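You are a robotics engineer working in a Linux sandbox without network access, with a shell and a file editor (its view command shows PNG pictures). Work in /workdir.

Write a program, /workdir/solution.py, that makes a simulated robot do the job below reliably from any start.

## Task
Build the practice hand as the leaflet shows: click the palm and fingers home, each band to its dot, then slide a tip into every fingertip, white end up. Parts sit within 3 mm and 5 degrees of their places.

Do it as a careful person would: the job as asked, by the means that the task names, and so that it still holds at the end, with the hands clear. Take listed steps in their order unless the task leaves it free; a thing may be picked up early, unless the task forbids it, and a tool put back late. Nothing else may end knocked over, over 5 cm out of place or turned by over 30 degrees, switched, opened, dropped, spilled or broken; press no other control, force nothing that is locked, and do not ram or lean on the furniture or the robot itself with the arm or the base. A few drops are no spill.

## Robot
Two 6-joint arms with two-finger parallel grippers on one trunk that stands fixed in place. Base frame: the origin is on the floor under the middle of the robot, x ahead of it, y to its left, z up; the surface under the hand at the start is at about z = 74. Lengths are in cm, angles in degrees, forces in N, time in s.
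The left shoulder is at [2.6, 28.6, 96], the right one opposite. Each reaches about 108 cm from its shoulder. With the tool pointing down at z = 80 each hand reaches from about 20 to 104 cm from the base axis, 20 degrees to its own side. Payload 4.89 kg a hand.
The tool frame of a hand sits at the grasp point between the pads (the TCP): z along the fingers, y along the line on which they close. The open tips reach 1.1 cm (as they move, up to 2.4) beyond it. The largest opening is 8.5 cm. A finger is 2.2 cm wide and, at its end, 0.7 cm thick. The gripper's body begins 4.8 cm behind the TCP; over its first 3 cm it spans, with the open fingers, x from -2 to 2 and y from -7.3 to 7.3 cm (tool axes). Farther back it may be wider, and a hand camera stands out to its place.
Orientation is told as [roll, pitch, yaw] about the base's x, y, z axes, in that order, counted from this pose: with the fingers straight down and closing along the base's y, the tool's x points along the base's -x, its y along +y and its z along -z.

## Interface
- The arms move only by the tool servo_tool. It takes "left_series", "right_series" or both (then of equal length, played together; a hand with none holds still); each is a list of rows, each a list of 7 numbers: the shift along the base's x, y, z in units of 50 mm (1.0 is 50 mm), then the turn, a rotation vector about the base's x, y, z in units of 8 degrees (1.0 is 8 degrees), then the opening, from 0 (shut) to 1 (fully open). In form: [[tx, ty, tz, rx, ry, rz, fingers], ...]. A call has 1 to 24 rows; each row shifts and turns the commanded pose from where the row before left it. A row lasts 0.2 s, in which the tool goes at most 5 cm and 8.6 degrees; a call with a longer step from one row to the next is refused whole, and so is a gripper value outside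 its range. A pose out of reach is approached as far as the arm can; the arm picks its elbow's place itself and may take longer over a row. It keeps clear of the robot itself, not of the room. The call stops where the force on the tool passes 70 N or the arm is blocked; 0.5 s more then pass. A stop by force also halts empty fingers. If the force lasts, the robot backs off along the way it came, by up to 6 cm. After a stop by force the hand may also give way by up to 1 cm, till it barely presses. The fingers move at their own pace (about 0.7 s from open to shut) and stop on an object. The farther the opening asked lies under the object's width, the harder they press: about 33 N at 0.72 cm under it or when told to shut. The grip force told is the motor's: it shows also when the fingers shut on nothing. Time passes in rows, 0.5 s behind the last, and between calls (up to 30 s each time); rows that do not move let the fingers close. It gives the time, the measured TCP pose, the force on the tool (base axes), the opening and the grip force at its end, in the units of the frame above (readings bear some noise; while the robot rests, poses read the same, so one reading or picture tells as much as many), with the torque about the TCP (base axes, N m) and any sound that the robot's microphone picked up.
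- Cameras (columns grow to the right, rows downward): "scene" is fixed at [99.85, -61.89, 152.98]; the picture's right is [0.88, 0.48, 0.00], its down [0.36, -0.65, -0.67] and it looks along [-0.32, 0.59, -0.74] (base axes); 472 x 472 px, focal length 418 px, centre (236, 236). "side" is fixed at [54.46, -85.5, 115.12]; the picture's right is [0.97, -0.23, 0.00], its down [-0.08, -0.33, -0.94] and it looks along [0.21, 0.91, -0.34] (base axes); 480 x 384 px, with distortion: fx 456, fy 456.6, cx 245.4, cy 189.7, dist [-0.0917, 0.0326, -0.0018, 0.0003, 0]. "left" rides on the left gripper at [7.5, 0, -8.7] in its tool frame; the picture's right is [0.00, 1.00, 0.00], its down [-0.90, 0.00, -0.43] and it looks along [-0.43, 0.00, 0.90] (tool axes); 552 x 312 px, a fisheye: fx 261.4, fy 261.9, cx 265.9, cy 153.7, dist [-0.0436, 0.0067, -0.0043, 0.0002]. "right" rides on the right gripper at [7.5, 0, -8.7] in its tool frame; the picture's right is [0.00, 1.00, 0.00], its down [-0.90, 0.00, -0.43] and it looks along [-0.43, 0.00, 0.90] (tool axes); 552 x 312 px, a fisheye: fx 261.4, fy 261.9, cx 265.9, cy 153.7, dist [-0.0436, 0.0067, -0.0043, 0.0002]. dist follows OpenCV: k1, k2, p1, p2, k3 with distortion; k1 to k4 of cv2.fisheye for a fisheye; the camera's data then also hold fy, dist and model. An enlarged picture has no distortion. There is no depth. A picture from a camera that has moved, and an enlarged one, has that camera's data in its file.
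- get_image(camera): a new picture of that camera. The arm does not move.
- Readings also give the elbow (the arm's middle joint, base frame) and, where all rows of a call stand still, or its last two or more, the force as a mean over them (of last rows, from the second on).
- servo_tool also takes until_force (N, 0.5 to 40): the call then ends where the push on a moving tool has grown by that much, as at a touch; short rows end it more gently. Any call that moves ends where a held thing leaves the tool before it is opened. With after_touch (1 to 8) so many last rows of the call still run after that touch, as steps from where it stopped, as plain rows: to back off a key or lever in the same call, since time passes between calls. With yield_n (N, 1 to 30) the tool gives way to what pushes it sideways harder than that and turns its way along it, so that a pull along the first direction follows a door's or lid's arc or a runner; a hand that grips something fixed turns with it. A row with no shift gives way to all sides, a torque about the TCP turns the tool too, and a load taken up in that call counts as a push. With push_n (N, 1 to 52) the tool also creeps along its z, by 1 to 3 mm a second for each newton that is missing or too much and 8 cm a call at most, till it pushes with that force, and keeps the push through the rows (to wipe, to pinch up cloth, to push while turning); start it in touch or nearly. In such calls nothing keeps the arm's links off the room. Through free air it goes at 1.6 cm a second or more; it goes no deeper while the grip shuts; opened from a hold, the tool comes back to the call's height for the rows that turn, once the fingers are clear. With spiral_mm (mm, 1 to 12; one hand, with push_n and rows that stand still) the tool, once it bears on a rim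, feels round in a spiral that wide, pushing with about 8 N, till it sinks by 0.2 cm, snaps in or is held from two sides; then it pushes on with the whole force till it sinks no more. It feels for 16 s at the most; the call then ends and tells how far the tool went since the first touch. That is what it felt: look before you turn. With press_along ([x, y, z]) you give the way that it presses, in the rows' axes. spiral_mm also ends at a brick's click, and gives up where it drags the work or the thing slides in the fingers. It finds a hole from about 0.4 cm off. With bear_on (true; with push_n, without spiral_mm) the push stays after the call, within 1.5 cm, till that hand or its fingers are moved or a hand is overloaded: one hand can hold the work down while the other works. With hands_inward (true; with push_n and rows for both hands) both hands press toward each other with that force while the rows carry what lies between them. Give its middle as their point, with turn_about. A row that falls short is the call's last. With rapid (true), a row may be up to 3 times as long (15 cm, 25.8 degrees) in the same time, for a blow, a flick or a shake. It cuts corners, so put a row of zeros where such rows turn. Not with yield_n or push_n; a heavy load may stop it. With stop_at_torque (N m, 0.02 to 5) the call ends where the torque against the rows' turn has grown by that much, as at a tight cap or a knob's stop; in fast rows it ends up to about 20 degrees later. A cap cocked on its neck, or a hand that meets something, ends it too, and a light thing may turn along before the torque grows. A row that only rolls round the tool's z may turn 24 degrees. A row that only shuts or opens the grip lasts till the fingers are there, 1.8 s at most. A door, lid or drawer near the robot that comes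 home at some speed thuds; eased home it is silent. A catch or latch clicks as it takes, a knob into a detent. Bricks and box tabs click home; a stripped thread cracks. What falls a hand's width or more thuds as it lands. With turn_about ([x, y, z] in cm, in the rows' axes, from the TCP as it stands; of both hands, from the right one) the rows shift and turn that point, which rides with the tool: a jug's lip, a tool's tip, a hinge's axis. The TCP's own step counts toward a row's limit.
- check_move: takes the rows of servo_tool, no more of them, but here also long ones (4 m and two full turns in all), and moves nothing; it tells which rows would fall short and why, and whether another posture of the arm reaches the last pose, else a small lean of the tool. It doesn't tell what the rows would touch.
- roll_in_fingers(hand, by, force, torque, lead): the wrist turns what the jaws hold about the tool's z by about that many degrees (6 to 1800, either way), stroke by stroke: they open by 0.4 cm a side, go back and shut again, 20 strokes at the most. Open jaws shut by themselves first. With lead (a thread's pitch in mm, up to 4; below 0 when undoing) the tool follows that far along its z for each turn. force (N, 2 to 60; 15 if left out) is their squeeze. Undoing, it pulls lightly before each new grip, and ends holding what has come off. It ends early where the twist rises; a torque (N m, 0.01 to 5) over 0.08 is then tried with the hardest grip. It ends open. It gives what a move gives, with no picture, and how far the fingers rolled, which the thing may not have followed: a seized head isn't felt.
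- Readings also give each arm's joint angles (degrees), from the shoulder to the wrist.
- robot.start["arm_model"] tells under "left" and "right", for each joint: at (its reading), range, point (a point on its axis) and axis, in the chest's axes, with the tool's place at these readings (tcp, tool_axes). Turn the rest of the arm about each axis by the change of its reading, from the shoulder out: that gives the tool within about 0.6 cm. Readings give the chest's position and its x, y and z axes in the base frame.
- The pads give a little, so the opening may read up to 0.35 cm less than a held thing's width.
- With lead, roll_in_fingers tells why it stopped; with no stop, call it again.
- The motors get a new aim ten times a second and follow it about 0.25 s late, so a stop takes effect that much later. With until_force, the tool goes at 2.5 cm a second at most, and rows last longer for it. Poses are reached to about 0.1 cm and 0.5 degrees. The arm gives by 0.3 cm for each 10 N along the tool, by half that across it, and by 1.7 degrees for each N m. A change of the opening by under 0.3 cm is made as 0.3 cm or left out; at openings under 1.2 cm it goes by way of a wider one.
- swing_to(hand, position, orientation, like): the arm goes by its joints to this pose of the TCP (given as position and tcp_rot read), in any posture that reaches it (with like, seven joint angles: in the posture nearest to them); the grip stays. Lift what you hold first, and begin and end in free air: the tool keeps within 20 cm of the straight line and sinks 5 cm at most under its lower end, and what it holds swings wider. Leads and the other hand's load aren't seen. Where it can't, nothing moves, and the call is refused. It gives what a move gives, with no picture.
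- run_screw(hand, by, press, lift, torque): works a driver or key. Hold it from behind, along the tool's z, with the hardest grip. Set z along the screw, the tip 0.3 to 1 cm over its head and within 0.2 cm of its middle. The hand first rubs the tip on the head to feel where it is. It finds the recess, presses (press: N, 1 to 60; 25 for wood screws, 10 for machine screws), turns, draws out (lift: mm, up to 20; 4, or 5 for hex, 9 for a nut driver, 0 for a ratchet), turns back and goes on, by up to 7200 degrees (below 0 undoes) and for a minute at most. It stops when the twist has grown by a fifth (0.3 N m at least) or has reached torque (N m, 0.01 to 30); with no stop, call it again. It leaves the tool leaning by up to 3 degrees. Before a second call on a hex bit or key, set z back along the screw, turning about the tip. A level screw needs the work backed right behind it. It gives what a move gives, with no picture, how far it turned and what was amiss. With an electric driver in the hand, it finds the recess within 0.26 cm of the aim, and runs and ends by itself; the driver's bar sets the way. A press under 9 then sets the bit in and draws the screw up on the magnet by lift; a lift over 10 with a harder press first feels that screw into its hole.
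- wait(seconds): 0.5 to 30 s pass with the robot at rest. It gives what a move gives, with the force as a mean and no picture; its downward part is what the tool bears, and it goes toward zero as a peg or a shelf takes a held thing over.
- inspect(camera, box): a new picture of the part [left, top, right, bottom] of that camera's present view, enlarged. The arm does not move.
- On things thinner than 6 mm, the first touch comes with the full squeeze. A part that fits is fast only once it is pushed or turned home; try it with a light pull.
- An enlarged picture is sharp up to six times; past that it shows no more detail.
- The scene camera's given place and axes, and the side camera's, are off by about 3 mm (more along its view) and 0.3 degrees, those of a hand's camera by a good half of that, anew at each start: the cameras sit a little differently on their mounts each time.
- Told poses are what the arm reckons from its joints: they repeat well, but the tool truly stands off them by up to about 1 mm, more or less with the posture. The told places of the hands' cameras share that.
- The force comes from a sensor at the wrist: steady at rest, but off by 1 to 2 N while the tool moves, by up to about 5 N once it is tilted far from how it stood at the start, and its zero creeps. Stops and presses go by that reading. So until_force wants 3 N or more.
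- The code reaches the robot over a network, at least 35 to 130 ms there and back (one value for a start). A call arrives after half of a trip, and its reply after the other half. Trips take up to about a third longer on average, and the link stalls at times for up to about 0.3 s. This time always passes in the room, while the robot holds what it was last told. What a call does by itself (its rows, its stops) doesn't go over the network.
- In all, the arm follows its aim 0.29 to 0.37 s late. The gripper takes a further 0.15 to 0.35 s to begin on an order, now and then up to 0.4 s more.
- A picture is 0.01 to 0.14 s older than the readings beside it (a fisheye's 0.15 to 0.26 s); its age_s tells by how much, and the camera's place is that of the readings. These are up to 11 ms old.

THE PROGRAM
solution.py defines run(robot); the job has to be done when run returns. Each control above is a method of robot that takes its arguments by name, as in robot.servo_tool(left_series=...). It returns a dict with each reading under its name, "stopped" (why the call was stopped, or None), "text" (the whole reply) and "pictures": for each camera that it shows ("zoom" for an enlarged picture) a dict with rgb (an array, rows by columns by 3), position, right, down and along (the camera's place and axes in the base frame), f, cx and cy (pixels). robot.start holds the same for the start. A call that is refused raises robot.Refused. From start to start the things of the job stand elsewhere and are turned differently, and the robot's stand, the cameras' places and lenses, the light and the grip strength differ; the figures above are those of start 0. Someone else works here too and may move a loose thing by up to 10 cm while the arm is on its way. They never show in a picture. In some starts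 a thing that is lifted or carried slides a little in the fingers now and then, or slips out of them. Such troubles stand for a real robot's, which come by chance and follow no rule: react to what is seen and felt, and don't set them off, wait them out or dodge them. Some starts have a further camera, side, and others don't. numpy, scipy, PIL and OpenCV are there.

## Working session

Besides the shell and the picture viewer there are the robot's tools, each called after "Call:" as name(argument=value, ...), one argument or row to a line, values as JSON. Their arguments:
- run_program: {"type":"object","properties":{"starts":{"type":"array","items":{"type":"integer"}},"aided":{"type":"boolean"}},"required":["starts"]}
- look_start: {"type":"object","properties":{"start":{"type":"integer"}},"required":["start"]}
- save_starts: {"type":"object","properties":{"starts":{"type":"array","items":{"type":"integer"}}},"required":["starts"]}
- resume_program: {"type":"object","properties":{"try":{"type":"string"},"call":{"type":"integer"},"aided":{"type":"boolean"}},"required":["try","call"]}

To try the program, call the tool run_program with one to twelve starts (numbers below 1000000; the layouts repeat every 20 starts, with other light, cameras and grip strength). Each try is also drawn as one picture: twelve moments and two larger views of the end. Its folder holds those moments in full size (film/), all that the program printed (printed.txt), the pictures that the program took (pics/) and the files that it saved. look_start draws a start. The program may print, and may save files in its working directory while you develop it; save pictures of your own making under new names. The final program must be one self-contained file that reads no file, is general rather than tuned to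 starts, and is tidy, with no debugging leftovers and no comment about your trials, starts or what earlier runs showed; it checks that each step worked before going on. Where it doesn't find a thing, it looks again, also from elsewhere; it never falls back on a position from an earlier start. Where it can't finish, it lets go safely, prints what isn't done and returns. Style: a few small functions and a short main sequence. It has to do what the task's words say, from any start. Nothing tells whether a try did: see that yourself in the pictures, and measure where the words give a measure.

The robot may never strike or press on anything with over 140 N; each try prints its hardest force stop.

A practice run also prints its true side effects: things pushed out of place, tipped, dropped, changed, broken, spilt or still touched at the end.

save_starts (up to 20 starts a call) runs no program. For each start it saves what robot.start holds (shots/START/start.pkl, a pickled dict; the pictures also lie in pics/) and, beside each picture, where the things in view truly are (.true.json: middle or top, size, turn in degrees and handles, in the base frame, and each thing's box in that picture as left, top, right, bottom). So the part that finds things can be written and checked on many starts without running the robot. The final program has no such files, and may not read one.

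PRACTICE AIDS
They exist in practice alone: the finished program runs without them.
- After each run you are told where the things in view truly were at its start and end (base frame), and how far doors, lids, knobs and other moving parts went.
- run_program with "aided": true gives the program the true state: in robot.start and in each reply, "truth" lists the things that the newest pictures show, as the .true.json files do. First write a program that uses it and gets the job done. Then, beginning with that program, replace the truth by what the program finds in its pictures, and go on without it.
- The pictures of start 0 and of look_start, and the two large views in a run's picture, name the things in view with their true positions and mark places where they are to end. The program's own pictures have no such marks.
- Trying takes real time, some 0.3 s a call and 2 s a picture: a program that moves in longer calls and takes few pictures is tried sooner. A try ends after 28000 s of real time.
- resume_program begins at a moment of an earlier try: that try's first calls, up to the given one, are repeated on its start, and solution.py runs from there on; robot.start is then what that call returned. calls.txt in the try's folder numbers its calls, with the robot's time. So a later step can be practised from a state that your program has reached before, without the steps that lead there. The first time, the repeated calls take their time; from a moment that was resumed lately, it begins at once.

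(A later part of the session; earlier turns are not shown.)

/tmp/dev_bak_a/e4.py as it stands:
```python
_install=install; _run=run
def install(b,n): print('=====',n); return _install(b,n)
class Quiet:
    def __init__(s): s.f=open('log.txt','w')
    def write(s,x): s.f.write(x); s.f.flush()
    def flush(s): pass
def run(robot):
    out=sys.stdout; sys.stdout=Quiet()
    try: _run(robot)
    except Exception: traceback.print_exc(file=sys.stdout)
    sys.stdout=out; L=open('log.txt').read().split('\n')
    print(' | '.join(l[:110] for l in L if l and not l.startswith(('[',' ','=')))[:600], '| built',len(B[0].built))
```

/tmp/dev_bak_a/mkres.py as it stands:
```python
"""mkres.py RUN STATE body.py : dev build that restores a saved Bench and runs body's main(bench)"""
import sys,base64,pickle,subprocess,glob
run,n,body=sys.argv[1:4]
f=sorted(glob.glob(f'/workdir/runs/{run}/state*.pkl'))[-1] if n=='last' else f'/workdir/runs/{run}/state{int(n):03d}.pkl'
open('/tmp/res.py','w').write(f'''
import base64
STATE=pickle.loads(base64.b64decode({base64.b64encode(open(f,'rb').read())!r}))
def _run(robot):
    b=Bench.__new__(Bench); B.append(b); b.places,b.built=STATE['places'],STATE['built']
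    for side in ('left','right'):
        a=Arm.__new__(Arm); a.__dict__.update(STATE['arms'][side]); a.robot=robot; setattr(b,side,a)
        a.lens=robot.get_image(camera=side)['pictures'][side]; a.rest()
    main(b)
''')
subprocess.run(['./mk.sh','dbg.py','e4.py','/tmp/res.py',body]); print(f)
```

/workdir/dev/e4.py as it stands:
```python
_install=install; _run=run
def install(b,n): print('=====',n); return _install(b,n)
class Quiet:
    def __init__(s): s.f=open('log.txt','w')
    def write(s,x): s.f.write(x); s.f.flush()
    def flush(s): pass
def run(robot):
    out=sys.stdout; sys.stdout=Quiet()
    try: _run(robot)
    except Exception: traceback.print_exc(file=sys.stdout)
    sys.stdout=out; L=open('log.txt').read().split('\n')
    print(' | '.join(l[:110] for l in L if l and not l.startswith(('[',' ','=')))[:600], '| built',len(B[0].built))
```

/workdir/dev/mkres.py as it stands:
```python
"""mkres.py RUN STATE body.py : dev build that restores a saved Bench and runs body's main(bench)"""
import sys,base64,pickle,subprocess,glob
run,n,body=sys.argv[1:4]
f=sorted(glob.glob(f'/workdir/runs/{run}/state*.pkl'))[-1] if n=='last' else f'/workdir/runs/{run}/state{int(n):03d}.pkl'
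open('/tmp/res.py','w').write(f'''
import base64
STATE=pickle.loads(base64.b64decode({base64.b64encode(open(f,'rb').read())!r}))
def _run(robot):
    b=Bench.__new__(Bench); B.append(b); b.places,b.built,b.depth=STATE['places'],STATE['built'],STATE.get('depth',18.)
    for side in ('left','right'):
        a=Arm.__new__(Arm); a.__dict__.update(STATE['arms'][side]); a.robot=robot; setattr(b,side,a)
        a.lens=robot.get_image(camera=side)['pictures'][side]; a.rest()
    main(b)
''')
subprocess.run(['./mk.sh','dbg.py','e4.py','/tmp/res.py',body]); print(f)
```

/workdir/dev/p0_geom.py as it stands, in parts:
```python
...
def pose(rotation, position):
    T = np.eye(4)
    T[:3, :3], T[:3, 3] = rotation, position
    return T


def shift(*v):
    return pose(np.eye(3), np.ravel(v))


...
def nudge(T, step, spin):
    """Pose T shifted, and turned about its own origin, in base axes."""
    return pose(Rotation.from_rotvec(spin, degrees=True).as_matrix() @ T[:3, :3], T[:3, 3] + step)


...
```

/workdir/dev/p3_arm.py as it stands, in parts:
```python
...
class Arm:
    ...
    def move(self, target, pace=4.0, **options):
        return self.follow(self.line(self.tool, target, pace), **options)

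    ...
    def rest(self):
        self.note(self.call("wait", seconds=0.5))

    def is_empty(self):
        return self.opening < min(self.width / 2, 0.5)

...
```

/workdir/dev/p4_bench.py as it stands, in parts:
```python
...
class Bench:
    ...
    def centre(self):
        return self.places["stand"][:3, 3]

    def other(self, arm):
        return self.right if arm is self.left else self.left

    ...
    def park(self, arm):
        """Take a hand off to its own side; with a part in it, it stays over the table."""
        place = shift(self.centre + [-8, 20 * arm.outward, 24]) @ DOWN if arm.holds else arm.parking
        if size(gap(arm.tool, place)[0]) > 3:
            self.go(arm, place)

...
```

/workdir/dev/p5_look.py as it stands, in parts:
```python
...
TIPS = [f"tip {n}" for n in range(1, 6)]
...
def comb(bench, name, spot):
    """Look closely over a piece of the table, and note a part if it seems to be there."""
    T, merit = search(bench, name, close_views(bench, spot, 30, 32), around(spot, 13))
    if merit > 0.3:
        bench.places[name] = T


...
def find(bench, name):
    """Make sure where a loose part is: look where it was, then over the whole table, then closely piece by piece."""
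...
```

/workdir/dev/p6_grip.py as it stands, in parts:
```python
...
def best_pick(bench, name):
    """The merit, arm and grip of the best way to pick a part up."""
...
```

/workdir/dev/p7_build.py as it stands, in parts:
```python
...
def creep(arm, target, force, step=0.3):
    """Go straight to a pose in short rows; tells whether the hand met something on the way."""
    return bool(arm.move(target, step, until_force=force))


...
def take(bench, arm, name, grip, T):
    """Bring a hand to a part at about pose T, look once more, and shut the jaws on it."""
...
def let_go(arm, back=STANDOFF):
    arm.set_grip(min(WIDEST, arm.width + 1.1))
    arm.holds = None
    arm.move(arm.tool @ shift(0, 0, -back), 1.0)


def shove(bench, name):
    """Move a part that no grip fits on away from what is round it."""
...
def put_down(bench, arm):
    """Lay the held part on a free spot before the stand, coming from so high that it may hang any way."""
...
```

```bash
cd /workdir/dev; cat > b5.py <<'E'
SQ=[0]
_sg=Arm.set_grip
def sg(self,o): _sg(self,SQ[0] if o==0 and self.opening>1.4 and SQ[1:] else o)
Arm.set_grip=sg
def main(b):
    put_down(b,b.left); find(b,'tip 4'); n2=next(n for n in TIPS if n not in b.places); comb(b,n2,b.centre+[-12,5,1]); out={}
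    names=['tip 4',n2]
    for i in range(18):
        sq=(0.95,0.7,0.95,0.85,0.95,0.0)[i%6]; SQ[:]=[sq,1]; n=names[0]
        try:
            find(b,n); _,a,g=best_pick(b,n)
            if a is None: shove(b,n); continue
            b.park(b.other(a)); take(b,a,n,g,b.places[n]); del b.places[n]; f=a.reply[a.side+'_gripper_force']; o=a.opening
            a.move(shift(0,0,4)@a.tool,.7); P=a.tool; c=shift(*(b.centre[:2]+[-12,-3]),P[2,3]+1); P=pose(P[:3,:3],c[:3,3]); r='+'
            for k in range(6):
                Q=nudge(P,[0,3*(-1)**k,k%2*2],np.array([25,10,30])*(-1)**k)
                if a.move(Q if k<5 else P,2.5) or a.is_empty(): r=str(k); break
            a.rest(); r+=f'({g.width:.1f},{f:.0f}N,{o:.2f},{a.opening:.2f})'
            if a.opening>0.15 and a.opening!=sq:
                creep(a,shift(0,0,-7)@a.tool,3,.2); b.places[n]=a.tool@a.in_hand
            SQ[:]=[0]; let_go(a)
        except Trouble as t:
            r='T'+str(t)[:14]
            if 'seen' in str(t): names.pop(0)
        out.setdefault(sq,[]).append(r)
        if not names: break
    for k,v in out.items(): print(k,' '.join(v)[:105]); print('..',' '.join(v)[105:])
E
sed -i "s/\[:600\]/[:900]/" e4.py; python mkres.py 027_start82 last b5.py
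```

```text
/workdir/runs/027_start82/state210.pkl
```

Call:
resume_program(
  try="027_start82",
  call=1090,
)

```text
start 82: the program ran to its end; ended at 4029 s after 716 calls; force stops 0; side effects: hand tip2 on the floor; picture: runs/031_start82/film.png
truly, at the start (base frame, cm): hand stand middle [58.3, 9.0, 77.1], turned -90.0 degrees; gold wrist cuff middle [56.6, 46.7, 75.9], turned -61.0 degrees; long french tip middle [53.1, -9.5, 77.0], turned -111.0 degrees; long french tip middle [51.3, -14.2, 77.0], turned -111.0 degrees; long french tip middle [49.7, -18.9, 77.0], turned -111.0 degrees; long french tip middle [47.9, -23.6, 77.0], turned -111.0 degrees; long french tip middle [46.0, -28.2, 77.0], turned -111.0 degrees; practice palm middle [64.6, 31.8, 76.5], turned 7.0 degrees; practice thumb middle [47.0, 39.2, 75.8], turned 92.0 degrees; index finger middle [50.7, 28.8, 79.4], turned -88.0 degrees; middle finger middle [50.5, 33.8, 79.8], turned -88.0 degrees; ring finger middle [50.0, 48.8, 79.5], turned -88.0 degrees; little finger middle [50.3, 38.8, 78.7], turned -88.0 degrees; left practice hand parts board middle [55.8, 39.0, 75.3], turned -88.0 degrees; right practice hand parts board middle [49.6, -18.9, 75.1], turned -111.0 degrees
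truly, at the end (base frame, cm): hand stand middle [59.6, 7.8, 77.1], turned -65.0 degrees; gold wrist cuff middle [59.6, 7.7, 76.7], turned -65.0 degrees; long french tip middle [53.0, -9.5, 77.0], turned -111.0 degrees; long french tip middle [56.7, 12.8, 88.5], turned -65.0 degrees; long french tip middle [-5.0, -101.8, 0.1], turned -176.0 degrees; long french tip middle [60.7, 4.7, 93.3], turned 115.0 degrees; long french tip middle [48.2, 8.1, 74.1], turned -19.0 degrees; practice palm middle [59.0, 8.9, 82.7], turned -65.0 degrees; practice thumb middle [57.1, 13.0, 85.2], turned -65.0 degrees; index finger middle [58.2, 10.8, 90.6], turned -64.0 degrees; middle finger middle [59.1, 8.8, 91.0], turned -66.0 degrees; ring finger middle [60.0, 6.8, 90.7], turned -65.0 degrees; little finger middle [61.0, 4.8, 89.9], turned -65.0 degrees; right practice hand parts board middle [49.4, -18.9, 75.1], turned -111.0 degrees; left practice hand parts board middle [55.8, 39.1, 75.3], turned -88.0 degrees
0.95 +(1.1,2N,1.35,0.93) +(1.1,2N,1.08,0.99) +(1.1,5N,1.08,0.87) +(1.1,2N,1.35,0.87) +(1.1,4N,1.08,0.93) +(1.1 | .. ,8N,1.08,0.96) Tthe jaws misse +(1.1,2N,1.35,0.99) Tthe jaws misse | 0.7 +(1.1,0N,0.72,0.72) +(1.1,18N,1.08,1.08) 1(1.1,21N,1.08,0.81) | ..  | 0.85 3(1.1,19N,1.08,0.84) +(1.1,18N,1.08,1.08) +(1.1,18N,1.08,1.08) | ..  | 0.0 Tthe jaws misse 2(1.1,36N,1.08,0.00) 3(1.1,37N,1.08,0.00) | ..  | built 9
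```

```bash
cd /workdir/dev; wc -l p*.py; cat mk.sh; cat p3_arm.py
```

```text
   70 p0_geom.py
  114 p1_shape.py
  199 p2_view.py
   77 p2b_parts.py
   25 p2c_find.py
  189 p3_arm.py
  122 p4_bench.py
  213 p5_look.py
  160 p6_grip.py
  391 p7_build.py
    1 pd.py
 1561 total
#!/bin/sh
cd /workdir/dev; cat p0_geom.py p1_shape.py p2_view.py p2c_find.py p2b_parts.py p3_arm.py p4_bench.py p5_look.py p6_grip.py p7_build.py "$@" > ../solution.py; python -m py_compile ../solution.py


# ---------------------------------------------------------------- arms

JOINT_LIMITS = np.array([[-100, 100], [-60, 100], [14, 160], [-60, 265], [22, 158], [-172, 172]])
WIDEST, TABLE = 8.5, 74.0  # the jaws' largest opening, the table's height


class Trouble(Exception):
    """A step did not work."""


def pad_reach(opening):
    """How far the pads reach beyond the TCP."""
    return 2.33 - 1.25 * (max(opening - 0.6, 0) / 7.9) ** 2.2


def hand_boxes(opening, shut_to=None):
    """The gripper as boxes (low corner, high corner) in the tool frame, with what its pads sweep as they shut."""
    shut_to = opening if shut_to is None else shut_to
    side, end, far = opening / 2, pad_reach(opening), pad_reach(shut_to)
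    finger = np.array([[[-1.1, shut_to / 2, end - 3.75], [1.1, side + 0.7, far]],
                       [[-0.75, side + 0.7, end - 3.75], [0.75, side + 1.35, far - 0.6]],
                       [[-1.4, shut_to / 2 + 0.1, end - 5.3], [1.4, side + 3.1, far - 3.75]],
                       [[-1.85, side, end - 7], [1.85, min(side + 4.3, 7.3), far - 5.3]]])
    body = [[[-2, -4.1, -9.6], [2, 4.1, -4.8]], [[-1.85, -7.3, -9.6], [1.85, 7.3, end - 7]], [[-3.8, -3.8, -28], [3.8, 3.8, -9.6]],
            [[-5.2, -1.6, -12.3], [9.3, 1.6, -7.9]]]
    return np.r_[finger, np.sort(finger * [1, -1, 1], axis=1), body]


def box_points(boxes, steps=2):
    """A lattice of points through each box."""
    lattice = np.array(list(itertools.product(np.linspace(0, 1, steps), repeat=3)))
    return boxes[:, :1] + lattice * (boxes[:, 1:] - boxes[:, :1])


def box_gap(boxes, T, points):
    """How far the nearest of the points is from boxes at pose T (below 0: inside), 5 at the most."""
    local = apply(inverse(T), points)
    local = local[((local > boxes.min((0, 1)) - 5) & (local < boxes.max((0, 1)) + 5)).all(1)].T
    outside = np.maximum(boxes[:, 0, :, None] - local, local - boxes[:, 1, :, None]).max(1)
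    return float(outside.min(initial=5))


class Arm:
    def __init__(self, robot, side):
        self.robot, self.side = robot, side
        self.outward = 1 if side == "left" else -1
        model = robot.start["arm_model"][side]
        self.turning = [i for i, axis in enumerate(model["axis"]) if any(axis)]
        self.chest = pose(np.array(robot.start["chest axes"]).T, robot.start["chest position"])
        self.home, self.pivots, self.axes = (np.array(model[k])[self.turning] for k in ("at", "point", "axis"))
        self.home_tool = pose(np.array(model["tool_axes"]).T, model["tcp"])
        self.parking = shift(45, 42 * self.outward, TABLE + 29) @ DOWN
        self.bias = np.zeros(3)  # brings this arm's readings in line with the other's
        self.lens_error, self.cast = np.eye(4), np.ones(3)
        self.holds, self.in_hand, self.width = None, None, 0.0  # a part's name, its pose in the tool frame, its width there
        self.heard = ""
        self.note(robot.start)
        self.grip = self.opening
        self.lens = robot.start["pictures"][side]
        self.mount = inverse(self.tool) @ camera_pose(self.lens)

    def note(self, reply):
        rpy = Rotation.from_euler("xyz", reply[self.side + "_tcp_rot"], degrees=True)
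        self.tool = pose(rpy.as_matrix(), reply[self.side + "_position"] + self.bias) @ DOWN
        self.joints = np.array(reply[self.side + "_joint angles"])[self.turning]
        self.opening = reply[self.side + "_opening"]
        self.force = np.array(reply[self.side + "_ft_force"])
        self.heard += reply.get("text", "").partition("heard:")[2]
        self.reply = reply

    def chain(self, joints):
        """The tool's pose and each joint's place and axis at these joint angles."""
        T, places, axes = self.chest, [], []
        for change, pivot, axis in zip(np.radians(joints - self.home), self.pivots, self.axes):
            places.append(apply(T, pivot))
            axes.append(T[:3, :3] @ axis)
            R = cv2.Rodrigues(axis * change)[0]
            T = T @ pose(R, pivot - R @ pivot)
        return T @ self.home_tool, np.array(places), np.array(axes)

    def spine(self, joints):
        """Points along the forearm and the wrist."""
        T, places, _ = self.chain(joints)
        corners = [*places[2:5], apply(T, [0, 0, -24.2]), places[5]]
        return np.concatenate([np.linspace(a, b, int(size(b - a) / 3) + 2) for a, b in zip(corners, corners[1:])])

    def posture(self, target):
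        """Joint angles that give the target pose well within the joints' limits, or None."""
        joints = self.home.copy()
        for _ in range(50):
            T, places, axes = self.chain(joints)
            step, spin = gap(T, target)
            if size(step) < 0.02 and size(spin) < 0.05:
                joints[5] = (joints[5] + 180) % 360 - 180
                return joints if ((joints > JOINT_LIMITS[:, 0]) & (joints < JOINT_LIMITS[:, 1])).all() else None
            J = np.c_[np.radians(np.cross(axes, T[:3, 3] - places)), axes].T
            change = np.linalg.solve(J.T @ J + 1e-4 * np.eye(6), J.T @ np.r_[step, spin])
            joints[5] += change[5] / max(1, abs(change[5]) / 90)
            joints[:5] += change[:5] / max(1, abs(change[:5]).max() / 20)
        return None

    def line(self, start, target, pace):
        """Poses on the straight way between two poses; a wide turn goes the way that the joints allow."""
        step, spin = gap(start, target)
        ends = [self.posture(T) for T in (start, target)] if size(spin) > 30 else [None]
        by_joints = all(joints is not None for joints in ends)
        sweep = 1.3 * max(size(spin), abs(ends[1] - ends[0]).max()) if by_joints else size(spin)
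        way = []
        for part in np.linspace(0, 1, int(np.ceil(max(size(step) / pace, sweep / (2 * pace)))) + 1)[1:-1]:
            way.append(nudge(start, part * step, part * spin))
            if by_joints:
                way[-1][:3, :3] = self.chain(ends[0] + part * (ends[1] - ends[0]))[0][:3, :3]
        return way + [target]

    def row(self, step=(0, 0, 0), spin=(0, 0, 0)):
        return [*(np.array(step) / 5).tolist(), *(np.array(spin) / 8).tolist(), float(np.clip(self.grip / WIDEST, 0, 1))]

    def call(self, control, **arguments):
        try:
            return getattr(self.robot, control)(**arguments)
        except self.robot.Refused as refusal:
            raise Trouble(f"the robot refused: {refusal}") from refusal

    def play(self, rows, **options):
        """Run rows; tells why they were stopped, or None."""
        for i in range(0, len(rows), 24):
            self.note(self.call("servo_tool", **{self.side + "_series": rows[i:i + 24]}, **options))
            if self.reply["stopped"]:
                break
        return self.reply["stopped"]

    def follow(self, way, **options):
        """Go through these poses; a short last row lets the tool land exactly."""
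        way = [self.tool, *way]
        step, spin = gap(way[-1], way[-2])
        last = 1 / max(size(step) / 0.4, size(spin) / 1.5, 1)
        way[-1:-1] = [nudge(way[-1], last * step, last * spin)] if last < 0.6 else []
        return self.play([self.row(*gap(a, b)) for a, b in zip(way, way[1:])], **options)

    def move(self, target, pace=4.0, **options):
        return self.follow(self.line(self.tool, target, pace), **options)

        self.grip = opening
        self.play([self.row()] * 2)

    def rest(self):
        self.note(self.call("wait", seconds=0.5))

    def is_empty(self):
        return self.opening < min(self.width / 2, 0.5)

    def boxes(self):
        """The gripper and what it holds."""
        if not self.holds:
            return hand_boxes(self.opening)
        corners = apply(self.in_hand, shape_of(self.holds).corners)
        return np.r_[hand_boxes(self.opening), [[corners.min(0), corners.max(0)]]]

    def load(self):
        """The shape of the held part; the rubber ones give in the grip."""
        shape, tool = shape_of(self.holds), inverse(self.in_hand)
        x, y, z = apply(self.in_hand, shape.skin).T
        between = y[(abs(x) < 1.1) & (abs(z - pad_reach(self.opening) + 1.9) < 1.9)]
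        if self.holds not in RUBBER or len(between) < 5:
            return shape
        return shape.squashed(tool[:3, 3], tool[:3, 1], np.clip((self.opening + 0.05) / np.ptp(between), 0.5, 1))

    def picture(self, point, width):
        """An enlarged picture of about this width round a point."""
        centre = apply(inverse(self.tool @ self.mount), [point])
        u, v = fisheye_pixels(self.lens, centre)[0]
        half = max(22, np.arctan(width / 2 / size(centre)) * self.lens["f"])
        rows, columns = self.lens["rgb"].shape[:2]
        box = np.clip([u - half, v - half, u + half, v + half], 0, [columns, rows] * 2).astype(int)
        if min(box[2:] - box[:2]) < 16:
            raise Trouble("the place to look at is out of the camera's view")
        return self.call("inspect", camera=self.side, box=box.tolist())["pictures"]["zoom"]

    def viewpoint(self, point, bearing, lean, distance):
        """The tool pose whose camera sees the point along a bearing, leaning from straight down."""
        T = turn(Z, bearing) @ turn(Y, 14 - lean) @ DOWN
        return pose(T[:3, :3], point - distance * sight(bearing, lean) - T[:3, :3] @ self.mount[:3, 3])


def sight(bearing, lean):
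    return -(turn(Z, bearing) @ turn(Y, -lean))[:3, 2]
```

```bash
cd /workdir/dev; cat p7_build.py
```

```text
# ---------------------------------------------------------------- picking up and handing over


def creep(arm, target, force, step=0.3):
    """Go straight to a pose in short rows; tells whether the hand met something on the way."""
    return bool(arm.move(target, step, until_force=force))


def part_view(bench, arm, name, T):
    shape = shape_of(name)
    return bench.view(arm, apply(T, shape.middle), 2 * shape.radius + 2)


def sideways(shape, T, view, others):
    """How far across a view's line of sight a thing at about pose T really stands, and the merit of that."""
    line = unit(apply(T, shape.middle) - view.pose[:3, 3])
    steps = np.mgrid[-0.3:0.31:0.06, -0.3:0.31:0.06].reshape(2, -1).T @ view.pose[:3, :2].T
    scores = colour_match(shape, T, [view], others, steps) - 0.2 * np.linalg.norm(steps, axis=1)
    starts = [T, shift(steps[scores.argmax()]) @ T, fit(shape, T, [view], (0.4, 0.3), (0.1, 0.01), others)[0]]
    seen, merit = recognise(shape, starts, [view], others, spread=(0.1, 0.01), coarse=())
    step = gap(T, seen)[0]
    return step - (step @ line) * line, merit


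def flat_in_jaws(arm, view):
    """The pose in the hand of a plate that is held by its faces: midway between the dark pads in the hand's own view."""
    lattice = np.mgrid[1.1:1.2, -0.9:0.9:0.005, 0.5:2.1:0.2].T[:, :, 0]
    pixels = view.project(apply(arm.tool, lattice)).astype(np.float32)
    slope = np.gradient(cv2.remap(cv2.GaussianBlur(view.image, (0, 0), 1), pixels, None, cv2.INTER_CUBIC).mean((0, 2)))
    apart = round((arm.opening + 0.26) / 0.005)
    y = lattice[0, (np.minimum(slope[:-apart], 0) * np.maximum(slope[apart:], 0)).argmin() + apart // 2, 1]
    normal, up = np.sign(arm.in_hand[1, 0]) * Y, unit(arm.in_hand[:3, 2] * [1, 0, 1])
    return pose(np.array([normal, np.cross(up, normal), up]).T, [arm.in_hand[0, 3], y, arm.in_hand[2, 3]])


def slipped_poses(arm, shape, views, others):
    """The likeliest poses of a held part that has slid in the jaws or swung there, mostly as its weight turns it."""
    lever = apply(arm.tool @ arm.in_hand, shape.middle) - apply(arm.tool, 1.5 * Z)
    sense = np.copysign(1, np.cross(lever, -Z) @ arm.tool[:3, 1])
    slides, tries = np.mgrid[-1.2:1.21:0.12, 0:1, -1.2:1.7:0.12].reshape(3, -1).T, []
    for swing in sense * np.arange(-24, 61, 3):
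        T, shifts = arm.tool @ shift(1.5 * Z) @ turn(Y, swing) @ shift(-1.5 * Z) @ arm.in_hand, slides @ arm.tool[:3, :3].T
        scores = np.mean([edge_match(shape, T, view, others, shifts) for view in views], 0)
        scores = scores * colour_match(shape, T, views, others, shifts) ** 0.5 - 0.04 * np.linalg.norm(slides, axis=1)
        tries.append((scores.max() - 0.0007 * abs(swing), shift(shifts[scores.argmax()]) @ T))
    return best_of(tries, 3)


def settle(arm, views, others):
    """Note how the held part sits in the jaws; the hand's own view comes first."""
    shape, spread, twists = arm.load(), (0.2, 0.2, 0.2, 2.0, 2.0, 5.0), (0, -7, 7) if arm.holds in FINGERS else (0,)
    if arm.width < 0.5:
        arm.in_hand, views, spread = flat_in_jaws(arm, views[0]), views[1:], (0.003, 0.2, 0.2, 2.0, 0.02, 0.02)
    T, merit = recognise(shape, [arm.tool @ arm.in_hand], views, others, twists, spread, coarse=())
    slid, slid_merit = recognise(shape, slipped_poses(arm, shape, views, others), views, others, twists, spread, coarse=())
    if max(merit, slid_merit) < 0.4:
        raise Trouble("it does not sit in the jaws as it should")
    arm.in_hand = inverse(arm.tool) @ (slid if slid_merit > merit + 0.015 else T)


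def check_hold(bench, arm):
    """Make sure that a hand still holds its part and, unless its camera sees that edge-on, how."""
    arm.rest()
    if arm.is_empty():
        raise Trouble("it has slipped out")
    if arm.width > 0.5:
        T = arm.tool @ arm.in_hand
        view, others = part_view(bench, arm, arm.holds, T), nearby(bench, arm.holds, T)
        step, merit = sideways(arm.load(), T, view, others)
        if merit < 0.35 or size(step) > 0.4:
            settle(arm, [view], others)


def present_grip(arm):
    return Grip(inverse(arm.in_hand), arm.opening, min(WIDEST, arm.width + 1.1), 0.0, False)


def take(bench, arm, name, grip, T):
    """Bring a hand to a part at about pose T, look once more, and shut the jaws on it."""
    arm.set_grip(grip.opening)
    bench.go(arm, T @ grip.tool @ shift(0, 0, -STANDOFF))
    arm.rest()
    giver, shape, view = bench.other(arm), shape_of(name), part_view(bench, arm, name, T)
    if giver.holds:
        settle(giver, [part_view(bench, giver, name, T), view], nearby(bench, name, T))
        shape, T = giver.load(), giver.tool @ giver.in_hand
        if hands_apart(present_grip(giver), grip) < -0.1:
            raise Trouble("it has shifted in the jaws")
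    step, merit = sideways(shape, T, view, nearby(bench, name, T))
    if merit < 0.4 and not giver.holds:
        raise Trouble("it is no longer where it was")
    T = shift(step * (merit > 0.3)) @ T
    target = T @ grip.tool
    arm.move(target @ shift(0, 0, 1.5 - STANDOFF), 1.0)
    creep(arm, target, 5)
    arrived = size(gap(arm.tool, target)[0]) < 0.45
    if arrived:
        arm.set_grip(0)
    if not arrived or not grip.width / 2 < arm.opening < grip.width + 0.5:
        arm.set_grip(grip.opening)
        arm.move(target @ shift(0, 0, -STANDOFF), 1.0)
        raise Trouble("the jaws missed it" if arrived else "something is in the way of the jaws")
    arm.holds, arm.in_hand, arm.width = name, inverse(arm.tool) @ T, grip.width


def let_go(arm, back=STANDOFF):
    arm.set_grip(min(WIDEST, arm.width + 1.1))
    arm.holds = None
    arm.move(arm.tool @ shift(0, 0, -back), 1.0)


def shove(bench, name):
    """Move a part that no grip fits on away from what is round it."""
    arm, T, step = next(shoves(bench, name), [None] * 3)
    if arm is None:
        raise Trouble("no grip fits on it, and there is no room to shove it")
    bench.park(bench.other(arm))
    arm.set_grip(0)
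    bench.go(arm, shift(0, 0, 3) @ T)
    touched = creep(arm, shift(0, 0, -0.4 * (name in TIPS)) @ T, 3, 0.15)
    if name in TIPS:
        arm.play([arm.row()] * 3 + [arm.row(step / 20)] * 20, push_n=3, press_along=[0, 0, -1])
    elif not touched:
        creep(arm, shift(step) @ T, 6)
    bench.places[name] = shift(step * 0.7) @ bench.places[name]
    arm.move(shift(3 * Z - 0.3 * unit(step)) @ arm.tool, 1.0)


def pick(bench, name):
    """Find a part and lift it; gives the arm that holds it."""
    for _ in range(3):
        find(bench, name)
        _, arm, grip = best_pick(bench, name)
        if arm:
            break
        shove(bench, name)
    else:
        raise Trouble("no grip fits on it")
    bench.park(bench.other(arm))
    take(bench, arm, name, grip, bench.places[name])
    del bench.places[name]
    arm.move(shift(0, 0, 4) @ arm.tool, 0.7)
    check_hold(bench, arm)
    return arm


def meeting(bench, giver, grip):
    """A pose of the held part at which the other hand can take it with a grip, or None."""
    taker, held = bench.other(giver), inverse(giver.in_hand)
    one, two = held[:3, 2], grip.tool[:3, 2]
    across, up = giver.outward * unit(two - one), -unit(one + two)
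    level = pose(np.array([np.cross(across, up), across, up]), 0) @ shift(-(held[:3, 3] + grip.tool[:3, 3]) / 2)
    points = bench.obstacles()
    choices = itertools.product((8, 11, 14), (0, 7), (9, 13, 18, 24), (0, 25, -25), (0, -20))
    for before, aside, height, yaw, pitch in sorted(choices, key=lambda c: np.abs(c) @ [2, 0.5, 1, 0.3, 0.3]):
        T = shift(bench.centre[0] - before, bench.centre[1] / 2 - aside, TABLE + height) @ turn(Z, yaw) @ turn(Y, pitch) @ level
        hands = [(giver, giver.boxes(), T @ held),
                 *((taker, hand_boxes(grip.opening), T @ grip.tool @ shift(0, 0, -back)) for back in (0, STANDOFF))]
        if (all(bench.room(boxes, tool, points) > BERTH and bench.reaches(arm, tool) for arm, boxes, tool in hands)
                and bench.apart(giver, T @ held, T @ grip.tool)):
            return T
    return None


def hand_over(bench, giver):
    """Let the other hand take the part with a more useful grip; gives that arm."""
    taker, name = bench.other(giver), giver.holds
    held = present_grip(giver)
    for _, grip in ranked_grips(bench, taker, name, [hands_apart(held, g) - 0.1 for g in grips_of(name)])[:60]:
        T = meeting(bench, giver, grip)
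        if T is not None:
            break
    else:
        put_down(bench, giver)
        raise Trouble("the other hand cannot take it")
    bench.park(taker)
    bench.go(giver, T @ held.tool)
    check_hold(bench, giver)
    take(bench, taker, name, grip, giver.tool @ giver.in_hand)
    let_go(giver, STANDOFF + 2)
    check_hold(bench, taker)
    return taker


def put_down(bench, arm):
    """Lay the held part on a free spot before the stand, coming from so high that it may hang any way."""
    points, boxes, height = bench.obstacles(arm), arm.boxes(), 2 * shape_of(arm.holds).radius + 3
    spots = [shift(bench.centre + [x, y, height]) @ turn(Z, yaw) @ DOWN
             for x in (-13, -10) for y in (0, 6, -6, 12, -12) for yaw in (0, 90, -90)]
    spots = [(box_gap(boxes, shift(0, 0, 4 - height) @ T, points), T) for T in spots if bench.reaches(arm, T)]
    for T in best_of(spots, 1):
        bench.go(arm, T)
    creep(arm, shift(0, 0, TABLE + 2.4 - arm.tool[2, 3]) @ arm.tool, 4, 0.2)
    bench.places[arm.holds] = arm.tool @ arm.in_hand
    let_go(arm)


# ---------------------------------------------------------------- building in


def joint_views(bench, arm, name, shape, T, point, width):
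    """This hand's and the other's picture of a part at about pose T, each set right by what takes the part."""
    base = goal_of(bench, name)[1]
    views = [bench.view(a, point, width) for a in (arm, bench.other(arm))]
    others, merits = nearby(bench, base, bench.places[base]) + [(shape, T)], []
    for view in views:
        step, merit = sideways(shape_of(base), bench.places[base], view, others)
        view.pose = shift(-step * (merit > 0.4)) @ view.pose
        merits.append(merit)
    if max(merits) < 0.45:
        raise Trouble(f"the {base} is not where it was")
    return views


def measure(bench, arm, point, width):
    """See with both hands' cameras how the held part stands to its place."""
    arm.rest()
    if arm.is_empty():
        raise Trouble("it has slipped out")
    T = arm.tool @ arm.in_hand
    settle(arm, joint_views(bench, arm, arm.holds, arm.load(), T, point, width), nearby(bench, arm.holds, T))


def push(arm, force, **options):
    arm.play([arm.row()] * 8, push_n=force, press_along=[0, 0, -1], **options)


def sink(arm, level, force):
    """Push the held part on down, past whatever catches lightly; tells whether the hand gets to a level."""
    while True:
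        before = arm.tool[2, 3]
        push(arm, force)
        left = arm.tool[2, 3] - level
        if left < 0.35 or before - arm.tool[2, 3] < 0.15:
            return left < 0.35


def can_build(bench, arm):
    return build_merit(bench, arm, arm.holds, inverse(arm.in_hand), arm.width, bench.obstacles(), spare=0) > 0


def is_home(T, goal):
    return size(gap(T, goal)[0]) < 0.22 and angle(T[:3, 2], goal[:3, 2]) < 4


def insert(bench, arm, attempt):
    """Bring the held part before its place, line it up and push it in."""
    name, observer, arm.heard = arm.holds, bench.other(arm), ""
    (goal, base, depth), mouth = goal_of(bench, name), mouth_of(bench, name)
    width = 14 if base == "stand" else 9 if base == "palm" else 7

    def tool_at(ahead, height):
        return goal @ shift(-ahead, 0, height) @ inverse(arm.in_hand)

    bench.park(observer)
    bench.go(arm, tool_at(AHEAD, depth + 1.5))
    if not bench.aim(observer, mouth, 34, (-(45, 25, 65)[attempt % 3] * observer.outward, 65), nearby(bench, name, goal)):
        raise Trouble("the other hand cannot watch")
    measure(bench, arm, mouth + goal[:3, :3] @ [-AHEAD / 2, 0, 2], width + 8)
    if not can_build(bench, arm):
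        raise Trouble("it has slid too far in the jaws")
    arm.move(tool_at(AHEAD, depth + 1.2), 0.5)
    bed = 0.15 * (name in TIPS)  # a tip comes down just off the nail bed and then slides along it
    blocked = creep(arm, tool_at(bed, depth + 0.7), 4)
    for lean in () if blocked else (0.3, 0.6, 0.9):
        measure(bench, arm, mouth, width)
        over, home = tool_at(-lean * bed, depth + 0.25), tool_at(-0.2 * bed, 0)
        arm.follow(arm.line(arm.tool, over, 0.1) + arm.line(over, home, 0.15), until_force=4)
        if sink(arm, home[2, 3], 10 if name in RUBBER else 5):
            return
        arm.move(shift(0, 0, max(0.4, gap(arm.tool, tool_at(0, depth + 0.7))[0][2])) @ arm.tool, 0.4)
        arm.move(shift(-bed * goal[:3, 0]) @ arm.tool)
    arm.move(shift(0.5 * Z - AHEAD * goal[:3, 0]) @ arm.tool, 0.7)
    raise Trouble("it does not go in")


def click_home(bench, arm):
    """Push a rubber part that sits in its place till it snaps: in the grip, and failing that from above."""
    name, goal = arm.holds, goal_of(bench, arm.holds)[0]
    for force in (24, 30):
        if "snap" not in arm.heard:
            push(arm, force)
    top = apply(goal, shape_of(name).corners)[:, 2].max()
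    upright = shift(*goal[:2, 3], top + pad_reach(0)) @ turn(Z, heading(arm.tool[:3, 1]) - 90) @ DOWN
    let_go(arm)
    if "snap" not in arm.heard:
        bench.go(arm, shift(0, 0, 2) @ upright)
        arm.set_grip(0)
        creep(arm, shift(0, 0, -0.3) @ upright, 4, 0.15)
        push(arm, 38)
        arm.move(shift(0, 0, 4) @ upright, 1.0)


def check_built(bench, name, arm):
    """Look at a part that has been let go in its place; if it is not home, note it as loose."""
    shape, goal, mouth = shape_of(name), goal_of(bench, name)[0], mouth_of(bench, name)
    others = nearby(bench, name, goal)
    for wish in (None, 10, 70):
        if wish:
            bench.aim(bench.other(arm), mouth, 34, (wish * arm.outward, 65), others)
        arm.rest()
        views = joint_views(bench, arm, name, shape, goal, mouth + Z, 14 if name in ("cuff", "palm") else 9)
        T, merit = recognise(shape, [goal @ shift(0, 0, z) for z in (0, 0.4, 0.8)], views, others, spread=(0.2, 2.0), coarse=())
        if merit > 0.45 and is_home(T, goal) or "snap" in arm.heard:
            bench.places[name], bench.built[name] = goal, goal_of(bench, name)[1]
            return
    if merit > 0.45:
        bench.places[name] = T
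    raise Trouble("it has not stayed in its place")


# ---------------------------------------------------------------- the job


def recover(bench, regrip):
    """After a mishap: see what the hands still hold and where the stand is. With regrip, a held part is put down."""
    for arm in (bench.left, bench.right):
        if arm.holds:
            arm.rest()
            if arm.is_empty():
                arm.holds = None
            elif regrip:
                put_down(bench, arm)
    free, busy = (bench.right, bench.left) if bench.left.holds else (bench.left, bench.right)
    bench.park(free)
    bench.park(busy)
    follow_stand(bench, free)


def next_tip(bench):
    """The tip to take next: one that needs no handing over, and of those the farthest to the right."""
    loose = [name for name in TIPS if name not in bench.built]
    known = sorted((name for name in loose if name in bench.places), key=lambda name: bench.places[name][1, 3])
    return next((name for name in known if best_pick(bench, name)[0] > 1.5), (known or loose)[0])


def fetch(bench, name):
    """Get a part into a hand that can build it in; gives that arm."""
    arm = next((arm for arm in (bench.left, bench.right) if arm.holds), None) or pick(bench, name)
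    for _ in range(4):
        if can_build(bench, arm):
            return arm
        arm = hand_over(bench, arm)
    put_down(bench, arm)
    raise Trouble("no hand gets a good grip on it")


def install(bench, name):
    """Put a part in its place, starting afresh after each mishap."""
    for attempt in range(15):
        try:
            if attempt:
                recover(bench, regrip=attempt % 3 == 0 and name not in TIPS)
            arm = fetch(bench, name)
            insert(bench, arm, attempt)
            if name in RUBBER:
                click_home(bench, arm)
            else:
                let_go(arm)
            return check_built(bench, name, arm)
        except Trouble as trouble:
            print(f"{name}: {trouble}")
    raise Trouble(f"the {name} could not be put in")


def stand_clear(bench):
    """Let go of what a hand may still hold, and take both hands away."""
    for arm in sorted((bench.left, bench.right), key=lambda arm: bool(arm.holds)):
        try:
            if arm.holds:
                put_down(bench, arm)
            bench.park(arm)
        except Trouble as trouble:
            print(trouble)


def run(robot):
    bench = Bench(robot)
    try:
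        find_stand(bench)
        survey(bench, 1, ["palm", "cuff", *FINGERS])
        survey(bench, -1, TIPS)
        for name in ("cuff", "palm", *FINGERS):
            install(bench, name)
        for _ in TIPS:
            install(bench, next_tip(bench))
    except Trouble as trouble:
        print(f"{trouble}; not done:", ", ".join(name for name in PARTS if name not in bench.built))
    stand_clear(bench)
```

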